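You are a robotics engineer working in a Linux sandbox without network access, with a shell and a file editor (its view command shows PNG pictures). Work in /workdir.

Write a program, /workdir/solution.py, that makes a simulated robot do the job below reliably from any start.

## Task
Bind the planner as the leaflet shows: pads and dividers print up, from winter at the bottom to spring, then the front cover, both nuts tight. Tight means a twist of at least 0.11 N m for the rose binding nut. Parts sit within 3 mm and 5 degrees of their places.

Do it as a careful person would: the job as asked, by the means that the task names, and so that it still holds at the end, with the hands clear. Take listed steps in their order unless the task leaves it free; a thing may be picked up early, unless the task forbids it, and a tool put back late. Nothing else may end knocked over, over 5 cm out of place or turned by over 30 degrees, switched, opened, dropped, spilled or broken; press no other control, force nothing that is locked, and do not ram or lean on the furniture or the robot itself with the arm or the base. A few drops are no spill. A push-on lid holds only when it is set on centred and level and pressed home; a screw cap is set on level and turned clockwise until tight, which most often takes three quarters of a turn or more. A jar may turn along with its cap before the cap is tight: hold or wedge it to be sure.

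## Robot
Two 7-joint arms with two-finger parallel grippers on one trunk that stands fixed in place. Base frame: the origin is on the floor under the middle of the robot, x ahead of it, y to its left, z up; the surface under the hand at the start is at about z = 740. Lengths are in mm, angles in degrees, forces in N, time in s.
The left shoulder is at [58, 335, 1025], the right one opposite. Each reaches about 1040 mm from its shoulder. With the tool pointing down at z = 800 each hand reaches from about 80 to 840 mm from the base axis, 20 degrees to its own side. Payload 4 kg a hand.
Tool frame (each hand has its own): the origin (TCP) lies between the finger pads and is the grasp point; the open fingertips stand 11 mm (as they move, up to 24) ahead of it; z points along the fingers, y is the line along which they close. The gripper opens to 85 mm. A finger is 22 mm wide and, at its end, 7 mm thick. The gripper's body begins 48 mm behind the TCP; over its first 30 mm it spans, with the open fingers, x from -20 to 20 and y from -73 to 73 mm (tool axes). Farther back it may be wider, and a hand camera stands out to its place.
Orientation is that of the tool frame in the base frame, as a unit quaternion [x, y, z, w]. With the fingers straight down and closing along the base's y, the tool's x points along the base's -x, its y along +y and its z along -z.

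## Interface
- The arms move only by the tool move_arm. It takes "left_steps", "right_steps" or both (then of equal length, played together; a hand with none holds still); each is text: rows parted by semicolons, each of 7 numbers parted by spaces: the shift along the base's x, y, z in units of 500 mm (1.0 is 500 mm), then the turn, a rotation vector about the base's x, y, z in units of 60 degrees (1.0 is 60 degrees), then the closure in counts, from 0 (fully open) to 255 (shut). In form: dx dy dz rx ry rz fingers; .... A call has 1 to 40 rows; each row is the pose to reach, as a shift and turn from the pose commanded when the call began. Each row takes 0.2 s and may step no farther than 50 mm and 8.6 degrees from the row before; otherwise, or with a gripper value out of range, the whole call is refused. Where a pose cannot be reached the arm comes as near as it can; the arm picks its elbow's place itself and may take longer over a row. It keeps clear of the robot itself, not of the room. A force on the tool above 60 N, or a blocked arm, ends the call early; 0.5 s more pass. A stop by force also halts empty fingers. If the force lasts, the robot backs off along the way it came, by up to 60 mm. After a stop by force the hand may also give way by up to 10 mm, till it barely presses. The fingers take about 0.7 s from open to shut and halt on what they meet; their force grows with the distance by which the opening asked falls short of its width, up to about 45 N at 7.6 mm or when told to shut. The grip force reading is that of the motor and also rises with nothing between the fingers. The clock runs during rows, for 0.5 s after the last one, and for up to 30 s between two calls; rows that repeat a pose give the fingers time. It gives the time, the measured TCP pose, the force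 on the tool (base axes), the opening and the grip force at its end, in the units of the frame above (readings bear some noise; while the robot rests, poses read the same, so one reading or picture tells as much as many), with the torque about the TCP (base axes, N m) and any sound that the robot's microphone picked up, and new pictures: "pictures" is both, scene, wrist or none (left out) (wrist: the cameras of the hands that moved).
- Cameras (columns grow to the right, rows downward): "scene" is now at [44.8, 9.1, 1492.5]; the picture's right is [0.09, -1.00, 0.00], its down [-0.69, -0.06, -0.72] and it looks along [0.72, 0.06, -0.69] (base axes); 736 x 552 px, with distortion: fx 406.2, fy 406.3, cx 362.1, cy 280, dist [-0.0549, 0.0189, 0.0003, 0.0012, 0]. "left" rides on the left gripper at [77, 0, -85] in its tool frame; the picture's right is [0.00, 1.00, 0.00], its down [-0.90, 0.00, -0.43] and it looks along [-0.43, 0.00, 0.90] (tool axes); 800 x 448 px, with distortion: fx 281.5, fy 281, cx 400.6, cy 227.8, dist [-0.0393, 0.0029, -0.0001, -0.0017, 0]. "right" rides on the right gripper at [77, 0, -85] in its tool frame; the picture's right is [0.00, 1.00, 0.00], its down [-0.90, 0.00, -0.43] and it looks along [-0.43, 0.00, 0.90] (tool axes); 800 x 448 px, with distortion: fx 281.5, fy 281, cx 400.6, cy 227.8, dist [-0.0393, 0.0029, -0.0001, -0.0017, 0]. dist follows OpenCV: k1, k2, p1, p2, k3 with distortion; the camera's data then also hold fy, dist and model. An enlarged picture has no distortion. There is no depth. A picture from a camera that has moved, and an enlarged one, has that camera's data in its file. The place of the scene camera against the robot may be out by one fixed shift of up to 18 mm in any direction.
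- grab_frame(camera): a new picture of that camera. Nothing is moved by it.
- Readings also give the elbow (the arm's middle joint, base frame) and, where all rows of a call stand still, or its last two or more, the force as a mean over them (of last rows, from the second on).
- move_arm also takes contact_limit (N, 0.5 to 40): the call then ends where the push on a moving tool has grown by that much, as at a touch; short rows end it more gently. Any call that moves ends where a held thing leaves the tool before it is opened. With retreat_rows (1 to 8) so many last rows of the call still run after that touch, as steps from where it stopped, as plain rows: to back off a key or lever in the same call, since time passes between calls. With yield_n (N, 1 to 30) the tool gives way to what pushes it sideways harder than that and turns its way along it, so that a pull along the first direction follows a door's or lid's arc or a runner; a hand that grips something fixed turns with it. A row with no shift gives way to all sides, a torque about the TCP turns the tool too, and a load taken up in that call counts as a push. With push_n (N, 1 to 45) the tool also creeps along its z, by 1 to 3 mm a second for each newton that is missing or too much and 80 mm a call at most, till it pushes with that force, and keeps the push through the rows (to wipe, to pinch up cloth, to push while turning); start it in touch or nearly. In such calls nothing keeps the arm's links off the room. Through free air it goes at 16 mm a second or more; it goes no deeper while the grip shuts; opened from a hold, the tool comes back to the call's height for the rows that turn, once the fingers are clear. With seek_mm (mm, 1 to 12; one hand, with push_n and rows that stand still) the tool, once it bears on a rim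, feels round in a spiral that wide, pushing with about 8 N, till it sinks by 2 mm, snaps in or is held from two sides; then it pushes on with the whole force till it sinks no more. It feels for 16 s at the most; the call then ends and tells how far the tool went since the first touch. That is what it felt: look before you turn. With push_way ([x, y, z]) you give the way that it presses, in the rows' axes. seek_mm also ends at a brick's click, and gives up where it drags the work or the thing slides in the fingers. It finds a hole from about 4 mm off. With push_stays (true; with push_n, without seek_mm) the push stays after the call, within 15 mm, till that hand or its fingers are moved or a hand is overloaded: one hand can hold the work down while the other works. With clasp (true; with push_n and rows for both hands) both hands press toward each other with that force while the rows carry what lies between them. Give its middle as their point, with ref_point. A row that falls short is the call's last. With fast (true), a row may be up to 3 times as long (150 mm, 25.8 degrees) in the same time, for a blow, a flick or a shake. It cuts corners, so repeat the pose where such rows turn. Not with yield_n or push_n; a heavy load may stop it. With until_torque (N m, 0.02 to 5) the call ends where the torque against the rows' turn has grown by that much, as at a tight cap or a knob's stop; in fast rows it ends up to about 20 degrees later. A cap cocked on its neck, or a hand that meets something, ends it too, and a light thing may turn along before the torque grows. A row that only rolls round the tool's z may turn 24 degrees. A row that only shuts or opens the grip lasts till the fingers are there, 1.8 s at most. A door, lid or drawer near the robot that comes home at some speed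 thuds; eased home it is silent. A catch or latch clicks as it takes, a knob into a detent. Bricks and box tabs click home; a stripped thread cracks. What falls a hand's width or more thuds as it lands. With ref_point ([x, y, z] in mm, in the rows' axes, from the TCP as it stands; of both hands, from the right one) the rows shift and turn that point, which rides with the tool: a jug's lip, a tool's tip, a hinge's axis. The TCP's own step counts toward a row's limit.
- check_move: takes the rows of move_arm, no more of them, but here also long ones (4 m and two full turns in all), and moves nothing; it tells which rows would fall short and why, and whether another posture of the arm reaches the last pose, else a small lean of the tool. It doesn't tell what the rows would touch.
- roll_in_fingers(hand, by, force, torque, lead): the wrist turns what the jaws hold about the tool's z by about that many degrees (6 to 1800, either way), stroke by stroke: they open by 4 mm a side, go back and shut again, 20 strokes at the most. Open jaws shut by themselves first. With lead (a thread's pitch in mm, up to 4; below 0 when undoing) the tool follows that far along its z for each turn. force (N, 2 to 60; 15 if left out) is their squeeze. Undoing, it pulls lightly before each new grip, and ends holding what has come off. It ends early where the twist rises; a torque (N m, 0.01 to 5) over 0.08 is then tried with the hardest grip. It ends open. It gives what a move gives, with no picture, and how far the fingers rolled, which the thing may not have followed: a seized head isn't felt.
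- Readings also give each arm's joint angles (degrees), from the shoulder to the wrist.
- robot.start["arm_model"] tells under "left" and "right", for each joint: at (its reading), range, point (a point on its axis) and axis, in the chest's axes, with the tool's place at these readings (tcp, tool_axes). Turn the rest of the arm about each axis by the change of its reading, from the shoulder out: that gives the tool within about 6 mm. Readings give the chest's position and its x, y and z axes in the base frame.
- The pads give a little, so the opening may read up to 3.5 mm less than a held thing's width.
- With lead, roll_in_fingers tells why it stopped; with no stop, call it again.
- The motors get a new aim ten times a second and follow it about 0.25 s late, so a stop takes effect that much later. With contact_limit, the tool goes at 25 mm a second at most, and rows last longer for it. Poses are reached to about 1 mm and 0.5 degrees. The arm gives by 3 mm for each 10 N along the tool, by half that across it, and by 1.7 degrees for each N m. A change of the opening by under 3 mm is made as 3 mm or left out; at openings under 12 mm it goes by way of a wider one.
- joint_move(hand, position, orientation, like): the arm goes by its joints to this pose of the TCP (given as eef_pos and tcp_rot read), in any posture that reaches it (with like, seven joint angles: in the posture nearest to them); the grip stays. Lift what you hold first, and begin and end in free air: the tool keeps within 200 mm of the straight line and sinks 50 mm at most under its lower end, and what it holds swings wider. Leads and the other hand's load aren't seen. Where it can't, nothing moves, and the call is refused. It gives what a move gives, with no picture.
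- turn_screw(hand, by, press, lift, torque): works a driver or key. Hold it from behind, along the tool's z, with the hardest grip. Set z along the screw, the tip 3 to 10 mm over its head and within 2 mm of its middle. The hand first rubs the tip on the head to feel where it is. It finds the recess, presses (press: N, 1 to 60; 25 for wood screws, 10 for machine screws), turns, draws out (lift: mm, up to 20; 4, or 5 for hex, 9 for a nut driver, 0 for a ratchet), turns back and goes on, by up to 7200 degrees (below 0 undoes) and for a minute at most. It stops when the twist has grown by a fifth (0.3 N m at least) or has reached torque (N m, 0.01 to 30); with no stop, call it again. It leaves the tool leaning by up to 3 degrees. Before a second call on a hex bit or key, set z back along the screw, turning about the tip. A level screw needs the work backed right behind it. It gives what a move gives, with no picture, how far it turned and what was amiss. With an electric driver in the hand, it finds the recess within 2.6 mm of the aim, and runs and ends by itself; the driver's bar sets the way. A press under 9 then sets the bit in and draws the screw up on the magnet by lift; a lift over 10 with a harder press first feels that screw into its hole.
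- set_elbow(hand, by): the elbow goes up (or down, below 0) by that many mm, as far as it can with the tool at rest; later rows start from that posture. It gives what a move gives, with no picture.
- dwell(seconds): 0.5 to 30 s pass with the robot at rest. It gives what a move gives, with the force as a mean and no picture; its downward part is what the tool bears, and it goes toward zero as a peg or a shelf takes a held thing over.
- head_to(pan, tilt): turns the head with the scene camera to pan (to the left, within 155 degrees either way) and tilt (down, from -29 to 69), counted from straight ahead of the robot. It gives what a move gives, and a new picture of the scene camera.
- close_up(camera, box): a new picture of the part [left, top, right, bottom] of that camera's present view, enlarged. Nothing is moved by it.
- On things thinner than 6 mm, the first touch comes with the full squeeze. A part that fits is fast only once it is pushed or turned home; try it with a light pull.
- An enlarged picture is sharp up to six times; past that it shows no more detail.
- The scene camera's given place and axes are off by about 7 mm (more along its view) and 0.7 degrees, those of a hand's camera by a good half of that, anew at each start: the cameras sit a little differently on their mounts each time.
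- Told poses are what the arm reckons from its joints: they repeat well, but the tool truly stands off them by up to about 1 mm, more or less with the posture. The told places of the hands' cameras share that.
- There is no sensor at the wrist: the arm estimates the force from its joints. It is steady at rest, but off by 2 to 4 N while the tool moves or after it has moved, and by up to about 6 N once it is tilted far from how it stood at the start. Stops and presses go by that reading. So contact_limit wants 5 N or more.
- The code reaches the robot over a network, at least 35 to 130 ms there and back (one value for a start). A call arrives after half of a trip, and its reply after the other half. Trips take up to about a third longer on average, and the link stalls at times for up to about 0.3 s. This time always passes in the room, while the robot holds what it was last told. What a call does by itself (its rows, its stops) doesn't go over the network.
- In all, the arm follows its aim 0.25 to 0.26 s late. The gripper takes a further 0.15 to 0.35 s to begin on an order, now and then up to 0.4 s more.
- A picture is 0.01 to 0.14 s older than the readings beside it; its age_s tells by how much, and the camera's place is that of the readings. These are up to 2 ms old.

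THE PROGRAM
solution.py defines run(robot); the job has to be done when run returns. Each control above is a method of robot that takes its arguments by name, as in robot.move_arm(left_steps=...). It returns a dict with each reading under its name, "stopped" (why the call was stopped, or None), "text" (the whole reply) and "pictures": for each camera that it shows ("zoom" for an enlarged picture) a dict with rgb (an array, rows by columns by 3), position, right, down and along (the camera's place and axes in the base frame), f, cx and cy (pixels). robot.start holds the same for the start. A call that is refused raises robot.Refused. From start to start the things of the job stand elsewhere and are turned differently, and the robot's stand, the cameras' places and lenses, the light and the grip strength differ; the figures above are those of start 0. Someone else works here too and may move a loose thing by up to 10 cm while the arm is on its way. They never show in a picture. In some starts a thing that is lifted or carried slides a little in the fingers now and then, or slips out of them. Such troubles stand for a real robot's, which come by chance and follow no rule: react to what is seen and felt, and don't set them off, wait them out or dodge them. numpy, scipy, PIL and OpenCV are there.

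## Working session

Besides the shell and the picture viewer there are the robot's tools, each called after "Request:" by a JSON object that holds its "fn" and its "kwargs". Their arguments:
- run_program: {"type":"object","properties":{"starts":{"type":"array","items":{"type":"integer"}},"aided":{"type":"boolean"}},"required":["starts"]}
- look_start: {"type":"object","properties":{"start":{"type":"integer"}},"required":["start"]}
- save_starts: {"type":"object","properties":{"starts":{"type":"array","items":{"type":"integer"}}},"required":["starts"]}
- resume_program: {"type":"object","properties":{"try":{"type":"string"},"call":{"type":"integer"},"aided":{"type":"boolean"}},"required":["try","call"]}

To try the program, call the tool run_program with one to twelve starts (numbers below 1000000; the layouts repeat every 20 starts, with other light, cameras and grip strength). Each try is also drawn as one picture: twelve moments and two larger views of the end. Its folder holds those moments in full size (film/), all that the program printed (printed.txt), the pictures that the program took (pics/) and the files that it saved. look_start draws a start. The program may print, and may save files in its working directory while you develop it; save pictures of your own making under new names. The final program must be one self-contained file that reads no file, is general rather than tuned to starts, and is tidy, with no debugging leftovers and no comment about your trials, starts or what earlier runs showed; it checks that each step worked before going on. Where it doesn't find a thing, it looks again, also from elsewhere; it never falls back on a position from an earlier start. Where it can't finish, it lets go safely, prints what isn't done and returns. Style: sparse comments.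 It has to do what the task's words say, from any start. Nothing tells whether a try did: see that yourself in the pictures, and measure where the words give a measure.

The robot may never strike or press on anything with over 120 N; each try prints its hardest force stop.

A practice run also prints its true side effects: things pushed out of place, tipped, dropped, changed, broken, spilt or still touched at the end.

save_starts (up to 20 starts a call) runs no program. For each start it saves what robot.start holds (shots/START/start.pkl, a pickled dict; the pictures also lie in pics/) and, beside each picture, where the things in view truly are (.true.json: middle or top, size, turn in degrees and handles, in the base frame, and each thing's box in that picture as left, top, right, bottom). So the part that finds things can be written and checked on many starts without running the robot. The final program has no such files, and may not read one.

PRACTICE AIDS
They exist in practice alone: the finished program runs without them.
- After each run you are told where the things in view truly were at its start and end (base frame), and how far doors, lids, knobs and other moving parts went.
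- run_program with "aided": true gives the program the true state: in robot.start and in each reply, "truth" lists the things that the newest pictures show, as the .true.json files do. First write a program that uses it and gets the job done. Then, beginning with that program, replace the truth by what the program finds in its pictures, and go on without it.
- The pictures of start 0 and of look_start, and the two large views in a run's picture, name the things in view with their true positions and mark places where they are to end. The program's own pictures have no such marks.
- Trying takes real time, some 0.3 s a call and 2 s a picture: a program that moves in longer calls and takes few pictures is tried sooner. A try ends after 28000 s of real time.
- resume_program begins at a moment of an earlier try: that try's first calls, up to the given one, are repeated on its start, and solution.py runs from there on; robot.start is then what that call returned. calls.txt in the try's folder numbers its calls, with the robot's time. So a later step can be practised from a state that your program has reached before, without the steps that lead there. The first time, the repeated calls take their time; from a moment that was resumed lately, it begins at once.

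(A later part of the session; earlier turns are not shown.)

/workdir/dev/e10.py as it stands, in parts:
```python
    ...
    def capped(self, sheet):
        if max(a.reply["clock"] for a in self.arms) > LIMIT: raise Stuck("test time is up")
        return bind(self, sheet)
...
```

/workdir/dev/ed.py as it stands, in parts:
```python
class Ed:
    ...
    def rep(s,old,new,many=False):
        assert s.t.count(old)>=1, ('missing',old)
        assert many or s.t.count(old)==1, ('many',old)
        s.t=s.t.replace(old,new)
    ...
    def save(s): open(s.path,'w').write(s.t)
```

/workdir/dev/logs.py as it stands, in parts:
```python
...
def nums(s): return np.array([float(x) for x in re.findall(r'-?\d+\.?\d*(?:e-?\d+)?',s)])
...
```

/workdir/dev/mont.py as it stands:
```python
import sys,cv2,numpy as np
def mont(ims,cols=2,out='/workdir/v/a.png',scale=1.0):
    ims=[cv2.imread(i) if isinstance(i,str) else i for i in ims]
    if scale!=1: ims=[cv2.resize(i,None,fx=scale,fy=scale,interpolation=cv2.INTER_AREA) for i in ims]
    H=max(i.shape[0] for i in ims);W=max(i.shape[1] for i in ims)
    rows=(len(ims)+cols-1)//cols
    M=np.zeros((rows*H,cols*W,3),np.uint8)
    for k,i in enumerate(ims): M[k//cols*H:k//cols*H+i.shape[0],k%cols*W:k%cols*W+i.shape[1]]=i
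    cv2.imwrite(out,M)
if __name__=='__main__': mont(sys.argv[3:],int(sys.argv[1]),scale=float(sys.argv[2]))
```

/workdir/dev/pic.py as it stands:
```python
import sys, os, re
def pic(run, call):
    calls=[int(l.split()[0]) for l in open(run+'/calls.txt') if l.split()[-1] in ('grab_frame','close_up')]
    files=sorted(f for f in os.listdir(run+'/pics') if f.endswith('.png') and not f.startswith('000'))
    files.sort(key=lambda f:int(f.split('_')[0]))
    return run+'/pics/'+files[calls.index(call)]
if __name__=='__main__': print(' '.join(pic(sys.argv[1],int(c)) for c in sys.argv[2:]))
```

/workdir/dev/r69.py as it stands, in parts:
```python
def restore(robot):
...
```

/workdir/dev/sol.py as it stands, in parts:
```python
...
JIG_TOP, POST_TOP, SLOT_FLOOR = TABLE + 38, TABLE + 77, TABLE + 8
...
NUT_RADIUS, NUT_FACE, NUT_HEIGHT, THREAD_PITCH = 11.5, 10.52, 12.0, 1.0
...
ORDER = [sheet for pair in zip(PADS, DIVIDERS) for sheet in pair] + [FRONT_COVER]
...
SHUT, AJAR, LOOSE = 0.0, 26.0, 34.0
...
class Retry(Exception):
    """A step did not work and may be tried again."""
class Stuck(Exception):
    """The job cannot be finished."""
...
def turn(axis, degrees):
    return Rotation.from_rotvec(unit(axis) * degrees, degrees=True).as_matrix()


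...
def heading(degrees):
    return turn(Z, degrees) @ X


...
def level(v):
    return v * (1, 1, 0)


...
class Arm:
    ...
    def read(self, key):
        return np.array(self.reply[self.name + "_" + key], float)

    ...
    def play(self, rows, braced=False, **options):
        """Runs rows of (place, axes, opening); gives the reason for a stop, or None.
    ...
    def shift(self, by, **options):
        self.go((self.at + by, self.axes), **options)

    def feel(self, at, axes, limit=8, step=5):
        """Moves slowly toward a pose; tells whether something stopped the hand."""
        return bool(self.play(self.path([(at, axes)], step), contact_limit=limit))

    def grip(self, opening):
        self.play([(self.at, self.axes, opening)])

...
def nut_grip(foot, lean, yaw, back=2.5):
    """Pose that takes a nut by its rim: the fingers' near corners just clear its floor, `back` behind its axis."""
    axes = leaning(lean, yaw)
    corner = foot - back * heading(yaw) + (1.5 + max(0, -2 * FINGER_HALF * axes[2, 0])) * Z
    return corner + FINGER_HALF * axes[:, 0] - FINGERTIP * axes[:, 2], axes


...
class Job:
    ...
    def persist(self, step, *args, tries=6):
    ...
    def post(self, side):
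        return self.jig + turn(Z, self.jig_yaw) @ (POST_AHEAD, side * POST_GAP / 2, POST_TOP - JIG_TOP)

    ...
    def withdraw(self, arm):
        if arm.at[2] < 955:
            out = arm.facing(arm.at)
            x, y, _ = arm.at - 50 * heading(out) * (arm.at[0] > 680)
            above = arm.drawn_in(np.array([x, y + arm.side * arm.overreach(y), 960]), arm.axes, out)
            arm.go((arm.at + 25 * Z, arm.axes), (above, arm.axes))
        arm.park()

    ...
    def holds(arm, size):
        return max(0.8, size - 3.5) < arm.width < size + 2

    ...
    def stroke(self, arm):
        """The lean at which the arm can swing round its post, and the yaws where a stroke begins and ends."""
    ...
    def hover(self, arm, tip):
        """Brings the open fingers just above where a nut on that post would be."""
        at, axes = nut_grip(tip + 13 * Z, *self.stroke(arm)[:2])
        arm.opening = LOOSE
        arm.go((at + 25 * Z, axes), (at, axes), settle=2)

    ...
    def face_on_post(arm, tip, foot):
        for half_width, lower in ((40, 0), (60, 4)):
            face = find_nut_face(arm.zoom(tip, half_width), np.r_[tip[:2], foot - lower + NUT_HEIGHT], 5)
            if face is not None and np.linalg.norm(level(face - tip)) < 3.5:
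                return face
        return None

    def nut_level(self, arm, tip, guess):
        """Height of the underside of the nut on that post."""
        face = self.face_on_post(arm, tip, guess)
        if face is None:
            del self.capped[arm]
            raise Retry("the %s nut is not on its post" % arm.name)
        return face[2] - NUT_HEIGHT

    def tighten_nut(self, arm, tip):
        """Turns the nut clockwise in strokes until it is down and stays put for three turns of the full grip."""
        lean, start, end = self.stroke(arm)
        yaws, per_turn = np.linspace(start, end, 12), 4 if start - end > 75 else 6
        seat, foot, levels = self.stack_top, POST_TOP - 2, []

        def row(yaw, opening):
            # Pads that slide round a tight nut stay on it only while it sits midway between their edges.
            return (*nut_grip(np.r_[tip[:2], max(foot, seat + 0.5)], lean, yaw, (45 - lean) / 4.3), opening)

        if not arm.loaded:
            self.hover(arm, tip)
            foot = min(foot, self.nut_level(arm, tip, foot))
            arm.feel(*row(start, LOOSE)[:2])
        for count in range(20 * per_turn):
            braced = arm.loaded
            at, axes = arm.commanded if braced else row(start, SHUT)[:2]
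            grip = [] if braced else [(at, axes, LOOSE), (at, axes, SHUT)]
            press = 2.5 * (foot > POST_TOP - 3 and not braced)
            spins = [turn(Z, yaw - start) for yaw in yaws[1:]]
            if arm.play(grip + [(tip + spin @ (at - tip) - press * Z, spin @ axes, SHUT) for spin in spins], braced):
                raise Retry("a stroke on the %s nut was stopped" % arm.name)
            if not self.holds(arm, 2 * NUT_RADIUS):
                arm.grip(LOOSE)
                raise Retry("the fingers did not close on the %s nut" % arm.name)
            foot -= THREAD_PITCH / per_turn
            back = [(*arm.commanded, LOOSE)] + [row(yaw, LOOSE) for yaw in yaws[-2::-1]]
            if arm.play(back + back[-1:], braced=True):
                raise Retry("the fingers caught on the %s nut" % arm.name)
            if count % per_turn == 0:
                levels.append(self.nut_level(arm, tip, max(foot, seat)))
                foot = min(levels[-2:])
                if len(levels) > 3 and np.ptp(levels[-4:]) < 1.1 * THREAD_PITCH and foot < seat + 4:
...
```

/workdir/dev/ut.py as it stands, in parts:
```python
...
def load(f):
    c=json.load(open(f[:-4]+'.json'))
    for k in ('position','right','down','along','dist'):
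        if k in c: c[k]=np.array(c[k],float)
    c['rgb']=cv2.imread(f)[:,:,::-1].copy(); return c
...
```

```bash
cd /workdir; grep -v "pic\|find_nut_face" runs/044_start69/printed.txt | cut -c1-230 | head -70; ls runs/044_start69; grep -n "twist\|N m" runs/044_start69/printed.txt | head
```

```text
EYES [([1.321, -0.403, -4.836, -0.63, 0.122, -0.252], [0.9309999942779541, 0.9980000257492065, 1.0709999799728394]), ([1.025, 0.732, 5.15, -0.133, 0.055, -0.624], [0.9369999766349792, 1.0049999952316284, 1.0570000410079956])]
  1 t=955.1 move r p[802.7  20.3 866.1] e-316 q[  3  73 -46  37  14  52  52] F[ 1.1  1.  -3.6] T[0.08 0.02 0.01] w33.5 g0 
## tighten_nut (right, [805.57  27.95 817.  ])
  2 t=956.5 move r p[802.1  20.5 856.1] e-316 q[  3  73 -46  38  14  51  52] F[-0.3  1.  -1.6] T[-0.14 -0.12 -0.05] w33.5 g0 
   = nut_level 808.01
  4 t=958.0 move r p[802.7  19.9 836.4] e-316 q[  3  75 -45  38  14  50  53] F[-0.2  1.5 -1. ] T[-0.17 -0.12  0.03] w33.5 g0 
  5 t=961.8 move r p[797.1  31.9 837.3] e-46 q[ 46  70  32  41   2  48 -58] F[-0.7  2.7  0.5] T[-0.19 -0.03 -0.1 ] w22.4 g44 
  6 t=965.3 move r p[802.7  20.8 837.4] e-318 q[  3  74 -45  39  14  49  53] F[-0.5  1.7 -1.5] T[-0.15 -0.07 -0.1 ] w34.3 g0 
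   = nut_level 807.74
  8 t=969.2 move r p[796.5  32.1 837.3] e-47 q[ 46  70  32  42   2  48 -58] F[-3.8  2.6  3.3] T[-0.29  0.11 -0.06] w22.7 g45 
  9 t=973.1 move r p[802.6  21.5 835.2] e-316 q[  3  75 -45  39  13  49  52] F[ 0.8  0.  -0.9] T[-0.09  0.04  0.06] w33.5 g0 
 10 t=976.8 move r p[795.8  32.5 839.3] e-47 q[ 46  70  32  42   2  48 -57] F[-7.6  1.   2.2] T[-0.09  0.02  0.04] w22.7 g45 
 11 t=981.2 move r p[802.6  20.2 836.8] e-317 q[  3  75 -45  38  13  49  53] F[ 0.   2.  -2.3] T[-0.2  -0.01 -0.05] w34.0 g0 
 12 t=984.9 move r p[796.4  32.  838. ] e-48 q[ 46  70  32  42   1  48 -57] F[-5.1  2.2  1.8] T[-0.22  0.01 -0.14] w22.7 g45 
 13 t=988.9 move r p[802.3  21.2 836.6] e-316 q[  3  74 -44  39  12  49  53] F[ 0.2  0.9 -1.8] T[-0.11 -0.05 -0.07] w33.5 g0 
 14 t=992.5 move r p[796.4  32.  837.6] e-46 q[ 47  70  33  42   1  47 -57] F[-5.   3.   1.4] T[-0.36 -0.03 -0.01] w22.7 g45 
 15 t=996.4 move r p[803.   21.  836.2] e-314 q[  3  75 -44  38  12  50  54] F[-0.1  1.1 -1.5] T[-0.19  0.02 -0.16] w33.5 g0 
   = nut_level 807.68
 17 t=1000.1 move r p[796.6  32.1 837.8] e-46 q[ 47  70  33  42   1  48 -57] F[-6.1  2.6  1.8] T[-0.15 -0.02 -0.02] w22.7 g44 
 18 t=1004.1 move r p[802.6  20.7 835.7] e-313 q[  3  74 -43  38  12  49  53] F[ 0.5  1.3 -2.5] T[ 0.01 -0.06  0.05] w34.3 g0 
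 19 t=1007.8 move r p[795.3  32.3 839.2] e-43 q[ 47  70  34  43   0  47 -57] F[-7.   2.6  4.4] T[-0.35  0.22 -0.17] w22.7 g44 
 20 t=1011.8 move r p[802.1  20.9 836.4] e-316 q[  3  74 -44  39  12  49  54] F[ 0.7  1.  -2.5] T[ 0.02  0.03 -0.07] w34.0 g0 
 21 t=1015.8 move r p[800.4  27.6 845.9] e-56 q[ 46  66  31  50   1  39 -50] F[-0.3  3.6  0.6] T[-0.44  0.06 -0.49] w0.0 g35 STOP stopped in row 13 (right hand): the held thing left the tool; the commanded pose is now the measured
Trying again: a stroke on the right nut was stopped
## clear_hands ()
 22 t=1017.0 move r p[784.9  20.5 901.2] e-66 q[ 47  60  31  54   2  41 -48] F[1.1 3.1 0.4] T[-0.28  0.2  -0.51] w0.0 g35 STOP stopped in row 3 (right hand): the held thing left the tool; the commanded pose is now the measured one
While clearing the hands: the right hand did not arrive (stopped in row 3 (right hand): the held thing left the tool; the commanded pose is now the measured one)
 23 t=1018.1 set_ r p[785.   20.4 901.1] e-75 q[ 46  59  26  53   8  41 -51] F[ 0.4  3.2 -0.2] T[-0.37  0.15 -0.45] w0.0 g36 
 24 t=1019.6 move r p[739.6  -1.2 960.7] e-93 q[ 49  49  28  65  10  40 -51] F[ 1.3  3.2 -0.4] T[-0.27  0.04 -0.5 ] w0.0 g35 
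 25 t=1022.5 join r p[ 589.8 -280.  1009.9] e-336 q[  0  33 -10  69   6  79  -9] F[-1.5  1.1 -0.8] T[-0.16 -0.12 -0.09] w0.0 g35 
## tighten_nut (right, [805.57  27.95 817.  ])
 26 t=1025.7 move r p[802.5  20.  857.1] e-308 q[  4  72 -40  38   6  51  55] F[-0.3  1.2 -1.9] T[-0.2  -0.06 -0.13] w34.0 g0 
   = nut_level 807.48
 28 t=1027.5 move r p[802.2  20.5 835.7] e-309 q[  4  74 -40  38   6  49  56] F[0.4 1.2 0. ] T[-0.33  0.11  0.01] w34.0 g0 
 29 t=1031.4 move r p[800.6  28.  846. ] e-55 q[ 46  66  33  49  -4  40 -46] F[0.5 2.8 0.4] T[-0.38  0.29 -0.37] w0.0 g35 STOP stopped in row 13 (right hand): the held thing left the tool; the commanded pose is now the measured on
Trying again: a stroke on the right nut was stopped
## clear_hands ()
 30 t=1032.8 move r p[754.8   5.8 959.4] e-79 q[ 50  52  34  59  -1  43 -42] F[ 0.   2.3 -0.9] T[-0.25 -0.08 -0.32] w0.0 g37 
 31 t=1035.8 join r p[ 590.1 -279.9 1010.5] e-338 q[ -1  33 -11  69   6  79 -10] F[-0.5  0.2 -0.9] T[ 0.04 -0.03 -0.15] w0.0 g36 
## tighten_nut (right, [805.57  27.95 817.  ])
 32 t=1039.1 move r p[802.4  20.1 856.4] e-307 q[  4  72 -39  38   6  51  55] F[-0.2  1.3 -1. ] T[-0.17 -0.11  0.04] w34.0 g0 
   = nut_level 807.60
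 34 t=1040.8 move r p[802.2  20.6 836. ] e-308 q[  4  73 -39  39   6  49  56] F[-0.2  1.6  0.2] T[-0.27  0.03 -0.04] w34.0 g0 
 35 t=1044.9 move r p[800.7  27.1 846.1] e-39 q[ 48  70  39  43  -6  47 -54] F[-0.6  3.6  1.3] T[-0.49  0.09 -0.44] w0.0 g36 STOP stopped in row 13 (right hand): the held thing left the tool; the commanded pose is now the measured
Trying again: a stroke on the right nut was stopped
## clear_hands ()
 36 t=1046.4 move r p[755.1   7.1 959.4] e-57 q[ 52  56  40  54  -3  50 -50] F[0.1 3.6 0.4] T[-0.28  0.06 -0.53] w0.0 g36 
 37 t=1049.5 join r p[ 590.  -280.6 1010.5] e-339 q[ -1  33 -11  69   6  79 -10] F[ 0.4  2.  -0.7] T[-0.34  0.1  -0.18] w0.0 g36 
## tighten_nut (right, [805.57  27.95 817.  ])
 38 t=1052.7 move r p[801.9  19.8 856. ] e-306 q[  4  72 -39  37   6  51  55] F[ 0.2  1.1 -0.3] T[-0.14  0.06 -0.13] w34.0 g0 
   = nut_level 807.75
 40 t=1054.2 move r p[802.5  21.8 836.7] e-307 q[  4  73 -39  39   6  49  56] F[ 0.2  1.7 -0.9] T[-0.23  0.01  0.02] w34.0 g0 
 41 t=1057.9 move r p[795.9  32.8 839. ] e-40 q[ 48  71  38  41  -5  49 -54] F[-7.1  2.1  4. ] T[-0.22  0.16 -0.23] w22.4 g45 
 42 t=1061.9 move r p[803.   20.2 836.1] e-308 q[  4  73 -39  39   6  49  56] F[-0.3  0.2 -1. ] T[-0.06 -0.08 -0.07] w34.3 g0 
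   = nut_level 808.02
 44 t=1066.1 move r p[799.7  29.1 846.1] e-42 q[ 48  70  38  43  -5  47 -54] F[-1.2  3.2  0.4] T[-0.46 -0.1  -0.36] w0.0 g33 STOP stopped in row 13 (right hand): the held thing left the tool; the commanded pose is now the measured
Trying again: a stroke on the right nut was stopped
## clear_hands ()
 45 t=1068.2 move r p[755.4   7.3 959.1] e-60 q[ 52  55  38  54  -2  50 -50] F[-0.7  4.1  0.8] T[-0.47  0.   -0.47] w0.0 g33 
 46 t=1071.3 join r p[ 590.8 -280.5 1010. ] e-338 q[ -1  33 -11  69   6  79 -10] F[ 0.2  0.6 -1.9] T[-0.18  0.1  -0.02] w0.0 g33 
Stopped: a stroke on the right nut was stopped
                                                                                                                                                                                                                                      
calls.txt
film
film.png
pics
printed.txt
solution.py
```

```bash
cd /workdir/dev; cat > h69b.py <<'EOF'

def run(robot):
    robot, job = restore(robot)
    job.bound, job.lifted = list(ORDER), dict.fromkeys(ORDER, 1)
    out = []
    for arm, trials in ((job.arms[1], ((0, 0), (1, 0), (1, -1.5), (1, -3), (1, 1.5), (1, -4.5))), (job.arms[0], ((1, 0), (1, -1.5), (1, -3), (1, 1.5), (1, 3)))):
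        tip = np.array([805.57, 27.95, 817.]) if arm.side < 0 else job.post(1)
        if arm.side < 0: arm.shift(30 * Z, step=15)
        lean, start, end = job.stroke(arm)
        yaws, seat = np.linspace(start, end, 12), job.stack_top
        for centred, extra in trials:
            def row(yaw, opening):
                return (*nut_grip(np.r_[tip[:2], seat + 0.5], lean, yaw, (45 - lean) / 4.3 + extra), opening)
            job.hover(arm, tip); arm.feel(*row(start, LOOSE)[:2])
            if centred and extra == 0:
                tip = np.r_[job.face_on_post(arm, tip, seat)[:2], 817]
            res = []
            for k in range(6):
                at, axes = row(start, SHUT)[:2]
                spins = [turn(Z, yaw - start) for yaw in yaws[1:]]
                rows = [(at, axes, LOOSE), (at, axes, SHUT)] + [(tip + s @ (at - tip), s @ axes, SHUT) for s in spins]
                stop = arm.play(rows)
                if stop or not job.holds(arm, 23):
                    res.append("OFF"); arm.grip(LOOSE); job.hover(arm, tip); arm.feel(*row(start, LOOSE)[:2]); continue
                res.append(str(((arm.at - rows[-1][0]) @ turn(Z, end)).round(1)))
                back = [(*arm.commanded, LOOSE)] + [row(yaw, LOOSE) for yaw in yaws[-2::-1]]
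                arm.play(back + back[-1:], braced=True)
            out.append("RES %s lean %d tip %s extra %.1f %s" % (arm.name, lean, tip[:2], extra, " ".join(res)))
        arm.shift(45 * Z, step=15); job.withdraw(arm)
    print("\n".join(out))
EOF
cat sol.py dbg.py r69.py h69b.py > ../solution.py
```

```text
(no output)
```

Request:
{"fn": "resume_program", "kwargs": {"try": "042_start69", "call": 427, "aided": true}}

```text
start 69: the program ran to its end; ended at 1572 s after 219 calls; force stops 0; side effects: none; picture: runs/045_start69/film.png
truly, at the start (base frame, mm): blue page pad middle [691.0, -202.0, 800.0], turned 1.0 degrees; blue tab divider middle [714.0, 414.0, 807.0], turned 153.0 degrees; orange page pad middle [690.0, -122.0, 800.0], turned 1.0 degrees; orange tab divider middle [659.0, 308.0, 807.0], turned 153.0 degrees; yellow page pad middle [692.0, -242.0, 800.0], turned 1.0 degrees; yellow tab divider middle [732.0, 450.0, 807.0], turned 153.0 degrees; green page pad middle [690.0, -162.0, 800.0], turned 1.0 degrees; green tab divider middle [677.0, 343.0, 807.0], turned 153.0 degrees; planner front cover middle [696.0, 379.0, 804.0], turned 153.0 degrees; rose binding nut middle [622.0, 117.0, 746.0], turned -119.0 degrees; rose binding nut middle [617.0, 13.0, 746.0], turned 133.0 degrees; planner back cover middle [765.0, 70.0, 796.0], turned -90.0 degrees; pad rack middle [691.0, -182.0, 771.0], turned -89.0 degrees; tab rack middle [696.0, 379.0, 771.0], turned -117.0 degrees
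truly, at the end (base frame, mm): blue page pad middle [765.0, 69.0, 780.0], turned -91.0 degrees; blue tab divider middle [758.0, 69.0, 784.0], turned -91.0 degrees; orange page pad middle [765.0, 69.0, 787.0], turned -91.0 degrees; orange tab divider middle [759.0, 69.0, 791.0], turned -90.0 degrees; yellow page pad middle [765.0, 69.0, 794.0], turned -90.0 degrees; yellow tab divider middle [758.0, 69.0, 798.0], turned -91.0 degrees; green page pad middle [765.0, 69.0, 801.0], turned -91.0 degrees; green tab divider middle [758.0, 69.0, 805.0], turned -91.0 degrees; planner front cover middle [765.0, 69.0, 807.0], turned -90.0 degrees; rose binding nut middle [806.0, 109.0, 815.0], turned -133.0 degrees; rose binding nut middle [806.0, 29.0, 815.0], turned 118.0 degrees; pad rack middle [691.0, -183.0, 771.0], turned -89.0 degrees; tab rack middle [696.0, 379.0, 771.0], turned -117.0 degrees; planner back cover middle [765.0, 70.0, 796.0], turned -90.0 degrees; planner leaflet middle [956.0, 83.0, 873.0], turned -91.0 degrees
[ 0.   -0.1  -0.06] w34.0 g0 
209 t=1547.7 move l p[801.8 116.7 837.3] e389 q[ -8  70 -47  48  24  52  42] F[-5.5 -2.2  0.1] T[-0.03 -0.08  0.36] w22.4 g44 
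210 t=1551.4 move l p[798.8 104.8 836.4] e154 q[ 29  62   9  50  20  51 -62] F[-1.6 -0.4  0. ] T[-0.09 -0.18 -0.13] w34.3 g0 
211 t=1555.0 move l p[801.  118.1 839.4] e389 q[ -8  69 -46  48  24  52  42] F[-5.3 -1.2  1.5] T[ 0.15 -0.03  0.3 ] w22.4 g45 
212 t=1559.1 move l p[799.2 105.5 837.3] e149 q[ 30  62  11  49  17  50 -60] F[-1.2 -0.9 -0.2] T[-0.05 -0.12 -0.09] w34.3 g0 
213 t=1562.7 move l p[800.9 118.2 838.9] e387 q[ -7  69 -46  48  24  52  42] F[-7.6  0.   1.6] T[ 0.12 -0.09  0.35] w22.4 g44 
214 t=1566.7 move l p[798.6 105.2 837.2] e150 q[ 30  62  11  49  18  51 -61] F[-0.6 -1.6  0.5] T[ 0.17  0.04 -0.02] w34.3 g0 
215 t=1567.8 move l p[798.1 105.5 881.4] e157 q[ 29  60  10  47  17  56 -58] F[-0.9 -1.2  1.1] T[ 0.12  0.1  -0.1 ] w34.3 g0 
216 t=1569.1 move l p[750.6 120.8 960.8] e174 q[ 31  48  11  57  18  57 -58] F[-0.2 -1.   0.9] T[-0.04  0.05 -0.15] w34.3 g0 
217 t=1572.3 join l p[ 590.4  280.2 1010.8] e337 q[  0  33 -10  69   6  79 -10] F[-0.9 -1.1  0. ] T[ 0.25 -0.15 -0.09] w34.3 g0 
RES right lean 39 tip [805.57  27.95] extra 0.0 [-1.2  1.4  0.8] [-2.8  2.1  3.3] [-3.4  2.3  2.7] [-1.9  1.3  2.1] [-1.9  1.5  1.3] [-3.1  1.5  2.8]
RES right lean 39 tip [806.64  28.01] extra 0.0 [-1.7  1.2  2.8] [4.5 0.9 3.5] [-2.2  1.1  1.3] [-1.6  0.8  2.3] [-2.6  1.   3. ] [-1.3  0.9  2.1]
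RES right lean 39 tip [806.64  28.01] extra -1.5 [3.6 0.7 4. ] [3.2 1.  3.5] [3.3 0.8 3.8] [3.7 0.9 3.5] [3.6 0.6 3.5] [4.1 0.8 3. ]
RES right lean 39 tip [806.64  28.01] extra -3.0 OFF OFF OFF OFF OFF OFF
RES right lean 39 tip [806.64  28.01] extra 1.5 OFF OFF OFF OFF OFF OFF
RES right lean 39 tip [806.64  28.01] extra -4.5 OFF OFF OFF OFF OFF OFF
RES left lean 30 tip [806.75 109.02] extra 0.0 [-0.2 -0.3  0.8] [-0.9 -0.2 -0.6] [-0.  -0.3 -0.6] [ 0.2 -0.1 -0. ] [ 0.3 -0.4  0.1] [ 0.5 -0.2 -0. ]
RES left lean 30 tip [806.75 109.02] extra -1.5 [ 5.9 -1.5  3.3] [ 4.2 -0.7  2.2] OFF [ 4.5 -1.1  2.3] [ 4.  -1.2  2.3] [ 4.1 -1.5  2.9]
RES left lean 30 tip [806.75 109.02] extra -3.0 OFF OFF [ 4.4 -1.5  1.6] OFF OFF [ 3.8 -0.9  1.9]
RES left lean 30 tip [806.75 109.02] extra 1.5 [-0.5 -0.6  0.5] [-0.  -0.4  0.4] [ 0.5 -0.3 -0.2] [ 0.2 -0.6 -0.1] [ 0.4 -0.5 -0.4] [-2.3 -0.5  2.4]
RES left lean 30 tip [806.75 109.02] extra 3.0 [-1.4 -0.4  1.9] [-0.3 -0.2 -0.3] [-1.4 -0.2  3.3] [-0.3 -0.3  0.3] [-1.9 -0.2  2.4] [-2.1 -0.3  1.9]
```

```bash
cd /workdir/dev; cat > t31.py <<'EOF'
import glob,re,logs,pickle,numpy as np
from sol import *
np.set_printoptions(precision=1,suppress=True,linewidth=200)
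class R: start=pickle.load(open('../shots/12/start.pkl','rb')); Refused=KeyError
rows=[]
for run in sorted(glob.glob('../runs/031_*')+glob.glob('../runs/037_*')+glob.glob('../runs/043_*')):
    T=open(run+'/printed.txt').read(); L=T.splitlines()
    if '(45 - lean) / 4.3' not in open(run+'/solution.py').read(): continue
    job=Job(R); cal=logs.nums([l for l in L if '= calibrate' in l][0]); job.jig=cal[:3]; job.jig_yaw=cal[3]
    for sec in T.split('## tighten_nut')[1:]:
        ls=sec.split('\n##')[0].splitlines(); arm=job.arms['right' in ls[0]]; tip=logs.nums(ls[0])[:3]
        lean,start,end=job.stroke(arm)
        faces=[logs.nums(l) for l in ls if '= find_nut_face' in l and 'None' not in l]
        ends=[logs.nums(l.split(' p[')[1])[:3] for l in ls if ' move ' in l and ' w22' in l]
        if len(ends)<12: continue
        face=np.mean(faces[-4:],0)
        nom=nut_grip(np.r_[tip[:2],809.5],lean,end,(45-lean)/4.3)[0]
        d=(np.array(ends)-nom)@turn(Z,end)
        off=(face-tip)@turn(Z,(start+end)/2)
        rows.append((lean,'%s %s lean %d face-tip %s eff.back %.1f free %s tight %s z %.1f'%(run[-11:],arm.name[0],lean,off[:2],(45-lean)/4.3+off[0],d[2:12,:2].mean(0) if len(ends)>25 else '',d[-8:,0],d[-8:,2].mean())))
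for r in sorted(rows): 
    if 'free  ' not in r[1]: print(r[1])
EOF
python3 t31.py
```

```text
037_start52 l lean 30 face-tip [0.4 0. ] eff.back 3.9 free [0.4 0.3] tight [-0.7 -2.8 -1.9 -2.2 -0.5 -0.5 -0.9 -1.6] z 0.8
037_start54 l lean 30 face-tip [0.5 0.5] eff.back 3.9 free [0.4 0. ] tight [-0.8 -1.7 -1.2 -0.8 -0.8 -0.7 -1.1  0.1] z 0.0
037_start55 l lean 30 face-tip [0.2 0.2] eff.back 3.7 free [-0.1 -0.3] tight [ 0.3  0.1 -0.6 -0.8 -0.2  0.2 -0.2 -0.8] z 0.2
037_start56 r lean 30 face-tip [ 0.1 -0.1] eff.back 3.6 free [ 0.4 -0.4] tight [6.4 0.4 0.1 0.1 0.2 0.2 1.1 0.4] z 0.7
037_start57 l lean 30 face-tip [0.3 0.3] eff.back 3.8 free [ 0.4 -0.2] tight [ 0.3 -0.3 -1.4 -0.9 -1.3 -0.6 -0.3 -1.1] z 0.2
037_start58 l lean 30 face-tip [0.4 0.2] eff.back 3.9 free [-0.5  0.2] tight [-0.5 -0.6 -0.6 -1.1 -0.9 -1.2 -0.6 -0.6] z 0.3
037_start60 l lean 30 face-tip [ 0.3 -0.1] eff.back 3.7 free [-0.  -0.5] tight [-0.6 -0.6 -0.6 -1.2 -1.  -0.4 -0.6  0.1] z 0.3
043_start61 l lean 30 face-tip [ 0.2 -0.4] eff.back 3.7 free [-0.5  0.2] tight [-0.4 -0.5 -0.7  0.8 -0.8 -1.2 -0.3  0.1] z 0.1
043_start69 l lean 30 face-tip [0.  0.3] eff.back 3.5 free [-0.  -0.4] tight [ 0.2  0.8 -0.7 -1.  -0.  -0.6 -0.2 -0.7] z 0.3
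037_start52 r lean 32 face-tip [-0.4 -0.4] eff.back 2.7 free [0.2 0.2] tight [ 0.1 -0.3 -0.1 -0.9  0.2 -0.4 -0.6 -0.2] z -0.0
037_start57 r lean 32 face-tip [ 0.1 -0.2] eff.back 3.1 free [0.1 0.1] tight [ 0.1 -0.4 -0.6 -0.1  0.5 -0.5  0.5 -1.2] z 0.2
037_start58 r lean 32 face-tip [ 0.2 -0.1] eff.back 3.2 free [0.1 0.1] tight [-0.6 -0.  -0.2 -0.2  0.  -0.9  0.  -0.1] z 0.2
043_start61 r lean 32 face-tip [ 0.4 -0.3] eff.back 3.4 free [-0.  -0.4] tight [-0.3  0.7  0.4 -0.1  0.6 -1.4  0.6 -1.8] z 1.5
037_start55 r lean 33 face-tip [0.1 0.1] eff.back 2.9 free [0.2 0.1] tight [-0.3 -0.2 -0.1 -0.1 -0.2 -0.5  0.3 -0. ] z 0.4
037_start66 r lean 35 face-tip [0.3 0.3] eff.back 2.7 free [0.7 0. ] tight [-0.4 -0.1 -0.6 -0.   0.3 -0.   0.1  1. ] z 0.5
037_start67 r lean 35 face-tip [ 0.4 -0. ] eff.back 2.8 free [0.4 0.3] tight [-0.3  0.3 -0.1 -0.2  0.3  0.1  0.8  0. ] z 0.2
037_start71 r lean 35 face-tip [ 0.4 -0.2] eff.back 2.7 free [0.3 0.3] tight [ 0.2 -0.3  0.6  0.1  0.7  0.3  0.5  0.7] z 0.2
037_start59 l lean 37 face-tip [ 0.2 -0.2] eff.back 2.0 free [ 0.3 -0.2] tight [-1.5 -0.9 -1.9 -1.9 -1.4 -2.  -1.4 -1.6] z 0.3
037_start54 r lean 38 face-tip [-0.  -0.1] eff.back 1.6 free [0.1 0.4] tight [-0.4  0.5 -0.8 -0.4 -0.3 -0.7 -0.6 -0.9] z 0.1
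037_start60 r lean 39 face-tip [0.8 0.3] eff.back 2.2 free [-0.1 -0. ] tight [ 0.3  0.  -0.8 -0.1  0.  -0.4  0.  -0.1] z 0.1
043_start69 r lean 39 face-tip [ 1.1 -0.3] eff.back 2.5 free [-0.6  1.3] tight [-1.  -1.8 -3.2 -3.5 -3.4 -2.   2.9 -3.1] z 2.3
037_start56 l lean 40 face-tip [0.  0.1] eff.back 1.2 free [-0.4  0.3] tight [-1.1 -0.6 -1.4  0.5 -0.7  0.8 -1.1 -0.6] z 0.1
037_start66 l lean 40 face-tip [0.3 0.2] eff.back 1.4 free [ 0.2 -0.1] tight [-0.9 -0.6  0.1 -0.3 -0.9 -0.2 -0.4  0.1] z -0.2
037_start67 l lean 40 face-tip [ 0.5 -0. ] eff.back 1.7 free [-0.1 -0.2] tight [-0.7 -0.7  0.5  0.1  0.2 -0.7 -1.1  0.3] z 0.1
037_start71 l lean 40 face-tip [ 0.8 -0. ] eff.back 2.0 free [-0.6  1. ] tight [-1.6 -1.1 -1.7 -2.2 -1.7 -1.8 -1.1 -2.2] z 0.7
037_start59 r lean 44 face-tip [1.1 0. ] eff.back 1.4 free [-0.4  1.2] tight [-1.6 -2.4 -1.6 -1.6 -2.4 -1.4 -2.1 -2.5] z 1.5
```

```bash
cd /workdir/dev; cat ed.py; cat > p14.py <<'EOF'
from ed import Ed
e=Ed()
s=open('sol.py').read()
a=s.index('    def nut_level(self, arm, tip, guess):'); b=s.index('def run(robot):')
e.rep(s[a:b], '''    def nut_level(self, arm, tip, guess):
        """Height of the underside of the nut on that post. A nut well on its thread also corrects `tip`."""
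        face = self.face_on_post(arm, tip, guess)
        if face is None:
            del self.capped[arm]
            raise Retry("the %s nut is not on its post" % arm.name)
        if face[2] - NUT_HEIGHT < POST_TOP - 4:
            tip += 0.4 * level(face - tip)
        return face[2] - NUT_HEIGHT

    def tighten_nut(self, arm, tip):
        """Turns the nut clockwise in strokes until it is down and stays put for three turns of the full grip.

        Pads that slide round a tight nut stay on it only while it sits midway between their edges, so the grip
        is shifted against any drift of the hand, and to alternate sides after the pads have come off.
        """
        lean, start, end = self.stroke(arm)
        yaws, per_turn = np.linspace(start, end, 12), 4 if start - end > 75 else 6
        seat, foot, back = self.stack_top, POST_TOP - 2, (45 - lean) / 4.3
        levels, strokes, losses = [], 0, 0

        def row(yaw, opening):
            return (*nut_grip(np.r_[tip[:2], max(foot, seat + 0.5)], lean, yaw, back), opening)

        if not arm.loaded:
            self.hover(arm, tip)
            foot = min(foot, self.nut_level(arm, tip, foot))
            arm.feel(*row(start, LOOSE)[:2])
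        while strokes < 20 * per_turn:
            braced, down = arm.loaded, foot < seat + 2
            at, axes = arm.commanded if braced else row(start, SHUT)[:2]
            grip = [] if braced else [(at, axes, LOOSE), (at, axes, SHUT)]
            press = 2.5 * (foot > POST_TOP - 3 and not braced)
            spins = [turn(Z, yaw - start) for yaw in yaws[1:]]
            swing = [(tip + spin @ (at - tip) - press * Z, spin @ axes, SHUT) for spin in spins]
            if arm.play(grip + swing, braced) or not self.holds(arm, 2 * NUT_RADIUS):
                arm.grip(LOOSE)
                losses += 1
                if losses > 6 or not down:
                    raise Retry("the fingers lost the %s nut" % arm.name)
                back += 0.8 * losses * (-1) ** losses
                self.hover(arm, tip)
                arm.feel(*row(start, LOOSE)[:2])
                continue
            drift = (arm.at - arm.commanded[0]) @ heading(end)
            if down and abs(drift) > 1.5:
                back += drift / 10
            foot -= THREAD_PITCH / per_turn
            swing = [(*arm.commanded, LOOSE)] + [row(yaw, LOOSE) for yaw in yaws[-2::-1]]
            if arm.play(swing + swing[-1:], braced=True):
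                raise Retry("the fingers caught on the %s nut" % arm.name)
            if strokes % per_turn == 0:
                levels.append(self.nut_level(arm, tip, max(foot, seat)))
                foot = min(levels[-2:])
                if len(levels) > 3 and np.ptp(levels[-4:]) < 1.1 * THREAD_PITCH and foot < seat + 4:
                    arm.shift(45 * Z, step=15)
                    return self.withdraw(arm)
            strokes, losses = strokes + 1, 0
        raise Stuck("the %s nut does not come down" % arm.name)


''')
e.save()
EOF
python3 p14.py; cat > h69c.py <<'EOF'

def run(robot):
    robot, job = restore(robot)
    job.bound, job.lifted = list(ORDER), dict.fromkeys(ORDER, 1)
    L, R = job.arms
    R.shift(30 * Z, step=15)
    try:
        for arm, tip in ((R, [805.57, 27.95]), (R, [804.2, 27.5]), (R, [808.8, 29]), (R, [806.6, 28.4]), (L, [809.0, 109])):
            job.capped[arm] = np.r_[tip, 817.]
            job.persist(job.fit_nut, arm, tries=4)
        print("## ALL DONE")
    except Stuck as e:
        print("Stopped:", e)
    finally: print(" " * 2500)
EOF
cat sol.py dbg.py r69.py h69c.py | sed 's/^            if down and abs(drift) > 1.5:/            print("DRIFT %.1f back %.1f" % (drift, back), tip)\n&/' > ../solution.py
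```

```text
class Ed:
    def __init__(s, path='sol.py'): s.path=path; s.t=open(path).read()
    def rep(s,old,new,many=False):
        assert s.t.count(old)>=1, ('missing',old)
        assert many or s.t.count(old)==1, ('many',old)
        s.t=s.t.replace(old,new)
    def between(s,a,b,new):
        i=s.t.index(a); j=s.t.index(b,i); s.t=s.t[:i]+new+s.t[j:]
    def save(s): open(s.path,'w').write(s.t)
```

Request:
{"fn": "resume_program", "kwargs": {"try": "042_start69", "call": 427, "aided": true}}

```text
start 69: the program ran to its end; ended at 1640 s after 233 calls; force stops 0; side effects: none; picture: runs/046_start69/film.png
truly, at the start (base frame, mm): blue page pad middle [691.0, -202.0, 800.0], turned 1.0 degrees; blue tab divider middle [714.0, 414.0, 807.0], turned 153.0 degrees; orange page pad middle [690.0, -122.0, 800.0], turned 1.0 degrees; orange tab divider middle [659.0, 308.0, 807.0], turned 153.0 degrees; yellow page pad middle [692.0, -242.0, 800.0], turned 1.0 degrees; yellow tab divider middle [732.0, 450.0, 807.0], turned 153.0 degrees; green page pad middle [690.0, -162.0, 800.0], turned 1.0 degrees; green tab divider middle [677.0, 343.0, 807.0], turned 153.0 degrees; planner front cover middle [696.0, 379.0, 804.0], turned 153.0 degrees; rose binding nut middle [622.0, 117.0, 746.0], turned -119.0 degrees; rose binding nut middle [617.0, 13.0, 746.0], turned 133.0 degrees; planner back cover middle [765.0, 70.0, 796.0], turned -90.0 degrees; pad rack middle [691.0, -182.0, 771.0], turned -89.0 degrees; tab rack middle [696.0, 379.0, 771.0], turned -117.0 degrees
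truly, at the end (base frame, mm): blue page pad middle [765.0, 69.0, 780.0], turned -91.0 degrees; blue tab divider middle [758.0, 69.0, 784.0], turned -91.0 degrees; orange page pad middle [765.0, 69.0, 787.0], turned -91.0 degrees; orange tab divider middle [759.0, 70.0, 791.0], turned -90.0 degrees; yellow page pad middle [765.0, 69.0, 794.0], turned -90.0 degrees; yellow tab divider middle [758.0, 70.0, 798.0], turned -91.0 degrees; green page pad middle [765.0, 70.0, 801.0], turned -91.0 degrees; green tab divider middle [758.0, 70.0, 805.0], turned -91.0 degrees; planner front cover middle [765.0, 69.0, 807.0], turned -90.0 degrees; rose binding nut middle [806.0, 110.0, 815.0], turned -118.0 degrees; rose binding nut middle [806.0, 30.0, 815.0], turned 110.0 degrees; pad rack middle [691.0, -183.0, 771.0], turned -89.0 degrees; tab rack middle [696.0, 379.0, 771.0], turned -117.0 degrees; planner back cover middle [765.0, 70.0, 796.0], turned -90.0 degrees; planner leaflet middle [956.0, 83.0, 873.0], turned -91.0 degrees
```

```bash
cd /workdir; awk '/^##|^Trying|^Stopped/{print ""; print $0} /^DRIFT/{printf "%s/%s/%s ", $2,$4,substr($5,2)} / w0\.[0-9] /{printf "OFF "}' runs/046_start69/printed.txt | cut -c1-400; python3 dev/mont.py 3 0.6 $(python3 dev/pic.py runs/042_start61 34 37 43 55 57 62 66 70 74)
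```

```text
## tighten_nut (right, [805.57  27.95 817.  ])
-0.2/1.4/805.99 -2.5/1.4/806.24 -2.8/1.1/806.24 5.1/0.9/806.24 -2.0/1.4/806.24 0.4/1.2/806.39 4.8/1.2/806.39 -2.2/1.7/806.39 1.1/1.4/806.39 -1.4/1.4/806.17 -3.1/1.4/806.17 -2.7/1.1/806.17 2.4/0.9/806.17 
## tighten_nut (right, [804.2  27.5 817. ])
-1.5/1.4/804.84 -2.3/1.2/805.48 -2.6/1.0/805.48 -2.5/0.7/805.48 0.1/0.5/805.48 2.0/0.5/805.62 0.3/0.7/805.62 0.1/0.7/805.62 4.3/0.7/805.62 -0.9/1.1/805.71 -1.4/1.1/805.71 -1.7/1.1/805.71 0.5/1.0/805.71 
## tighten_nut (right, [808.8  29.  817. ])
3.6/1.4/807.55 4.5/1.8/806.88 4.6/2.2/806.88 -0.7/2.7/806.88 -2.5/2.7/806.88 -1.5/2.4/806.7 -0.7/2.3/806.7 OFF OFF OFF -3.5/0.7/806.7 4.2/0.3/806.7 2.1/0.7/806.42 -0.1/1.0/806.42 0.8/1.0/806.42 4.6/1.0/806.42 
## tighten_nut (right, [806.6  28.4 817. ])
-3.5/1.4/806.4 -3.7/1.0/806.55 OFF OFF 1.1/1.5/806.55 1.6/1.5/806.55 OFF -2.5/0.8/806.55 4.0/0.6/806.54 -3.5/1.0/806.54 OFF 3.4/-0.2/806.54 OFF 2.7/-0.6/806.54 OFF OFF 3.7/0.5/806.28 -3.4/0.8/806.28 OFF OFF -0.3/1.3/806.28 -3.1/1.3/806.28 
## tighten_nut (left, [809. 109. 817.])
5.1/3.5/808.14 0.2/4.0/807.35 0.3/4.0/807.35 0.5/4.0/807.35 0.8/4.0/807.35 -0.5/4.0/807.04 0.4/4.0/807.04 0.2/4.0/807.04 0.3/4.0/807.04 -0.0/4.0/806.93 0.4/4.0/806.93 1.2/4.0/806.93 0.1/4.0/806.93 
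## ALL DONE
```

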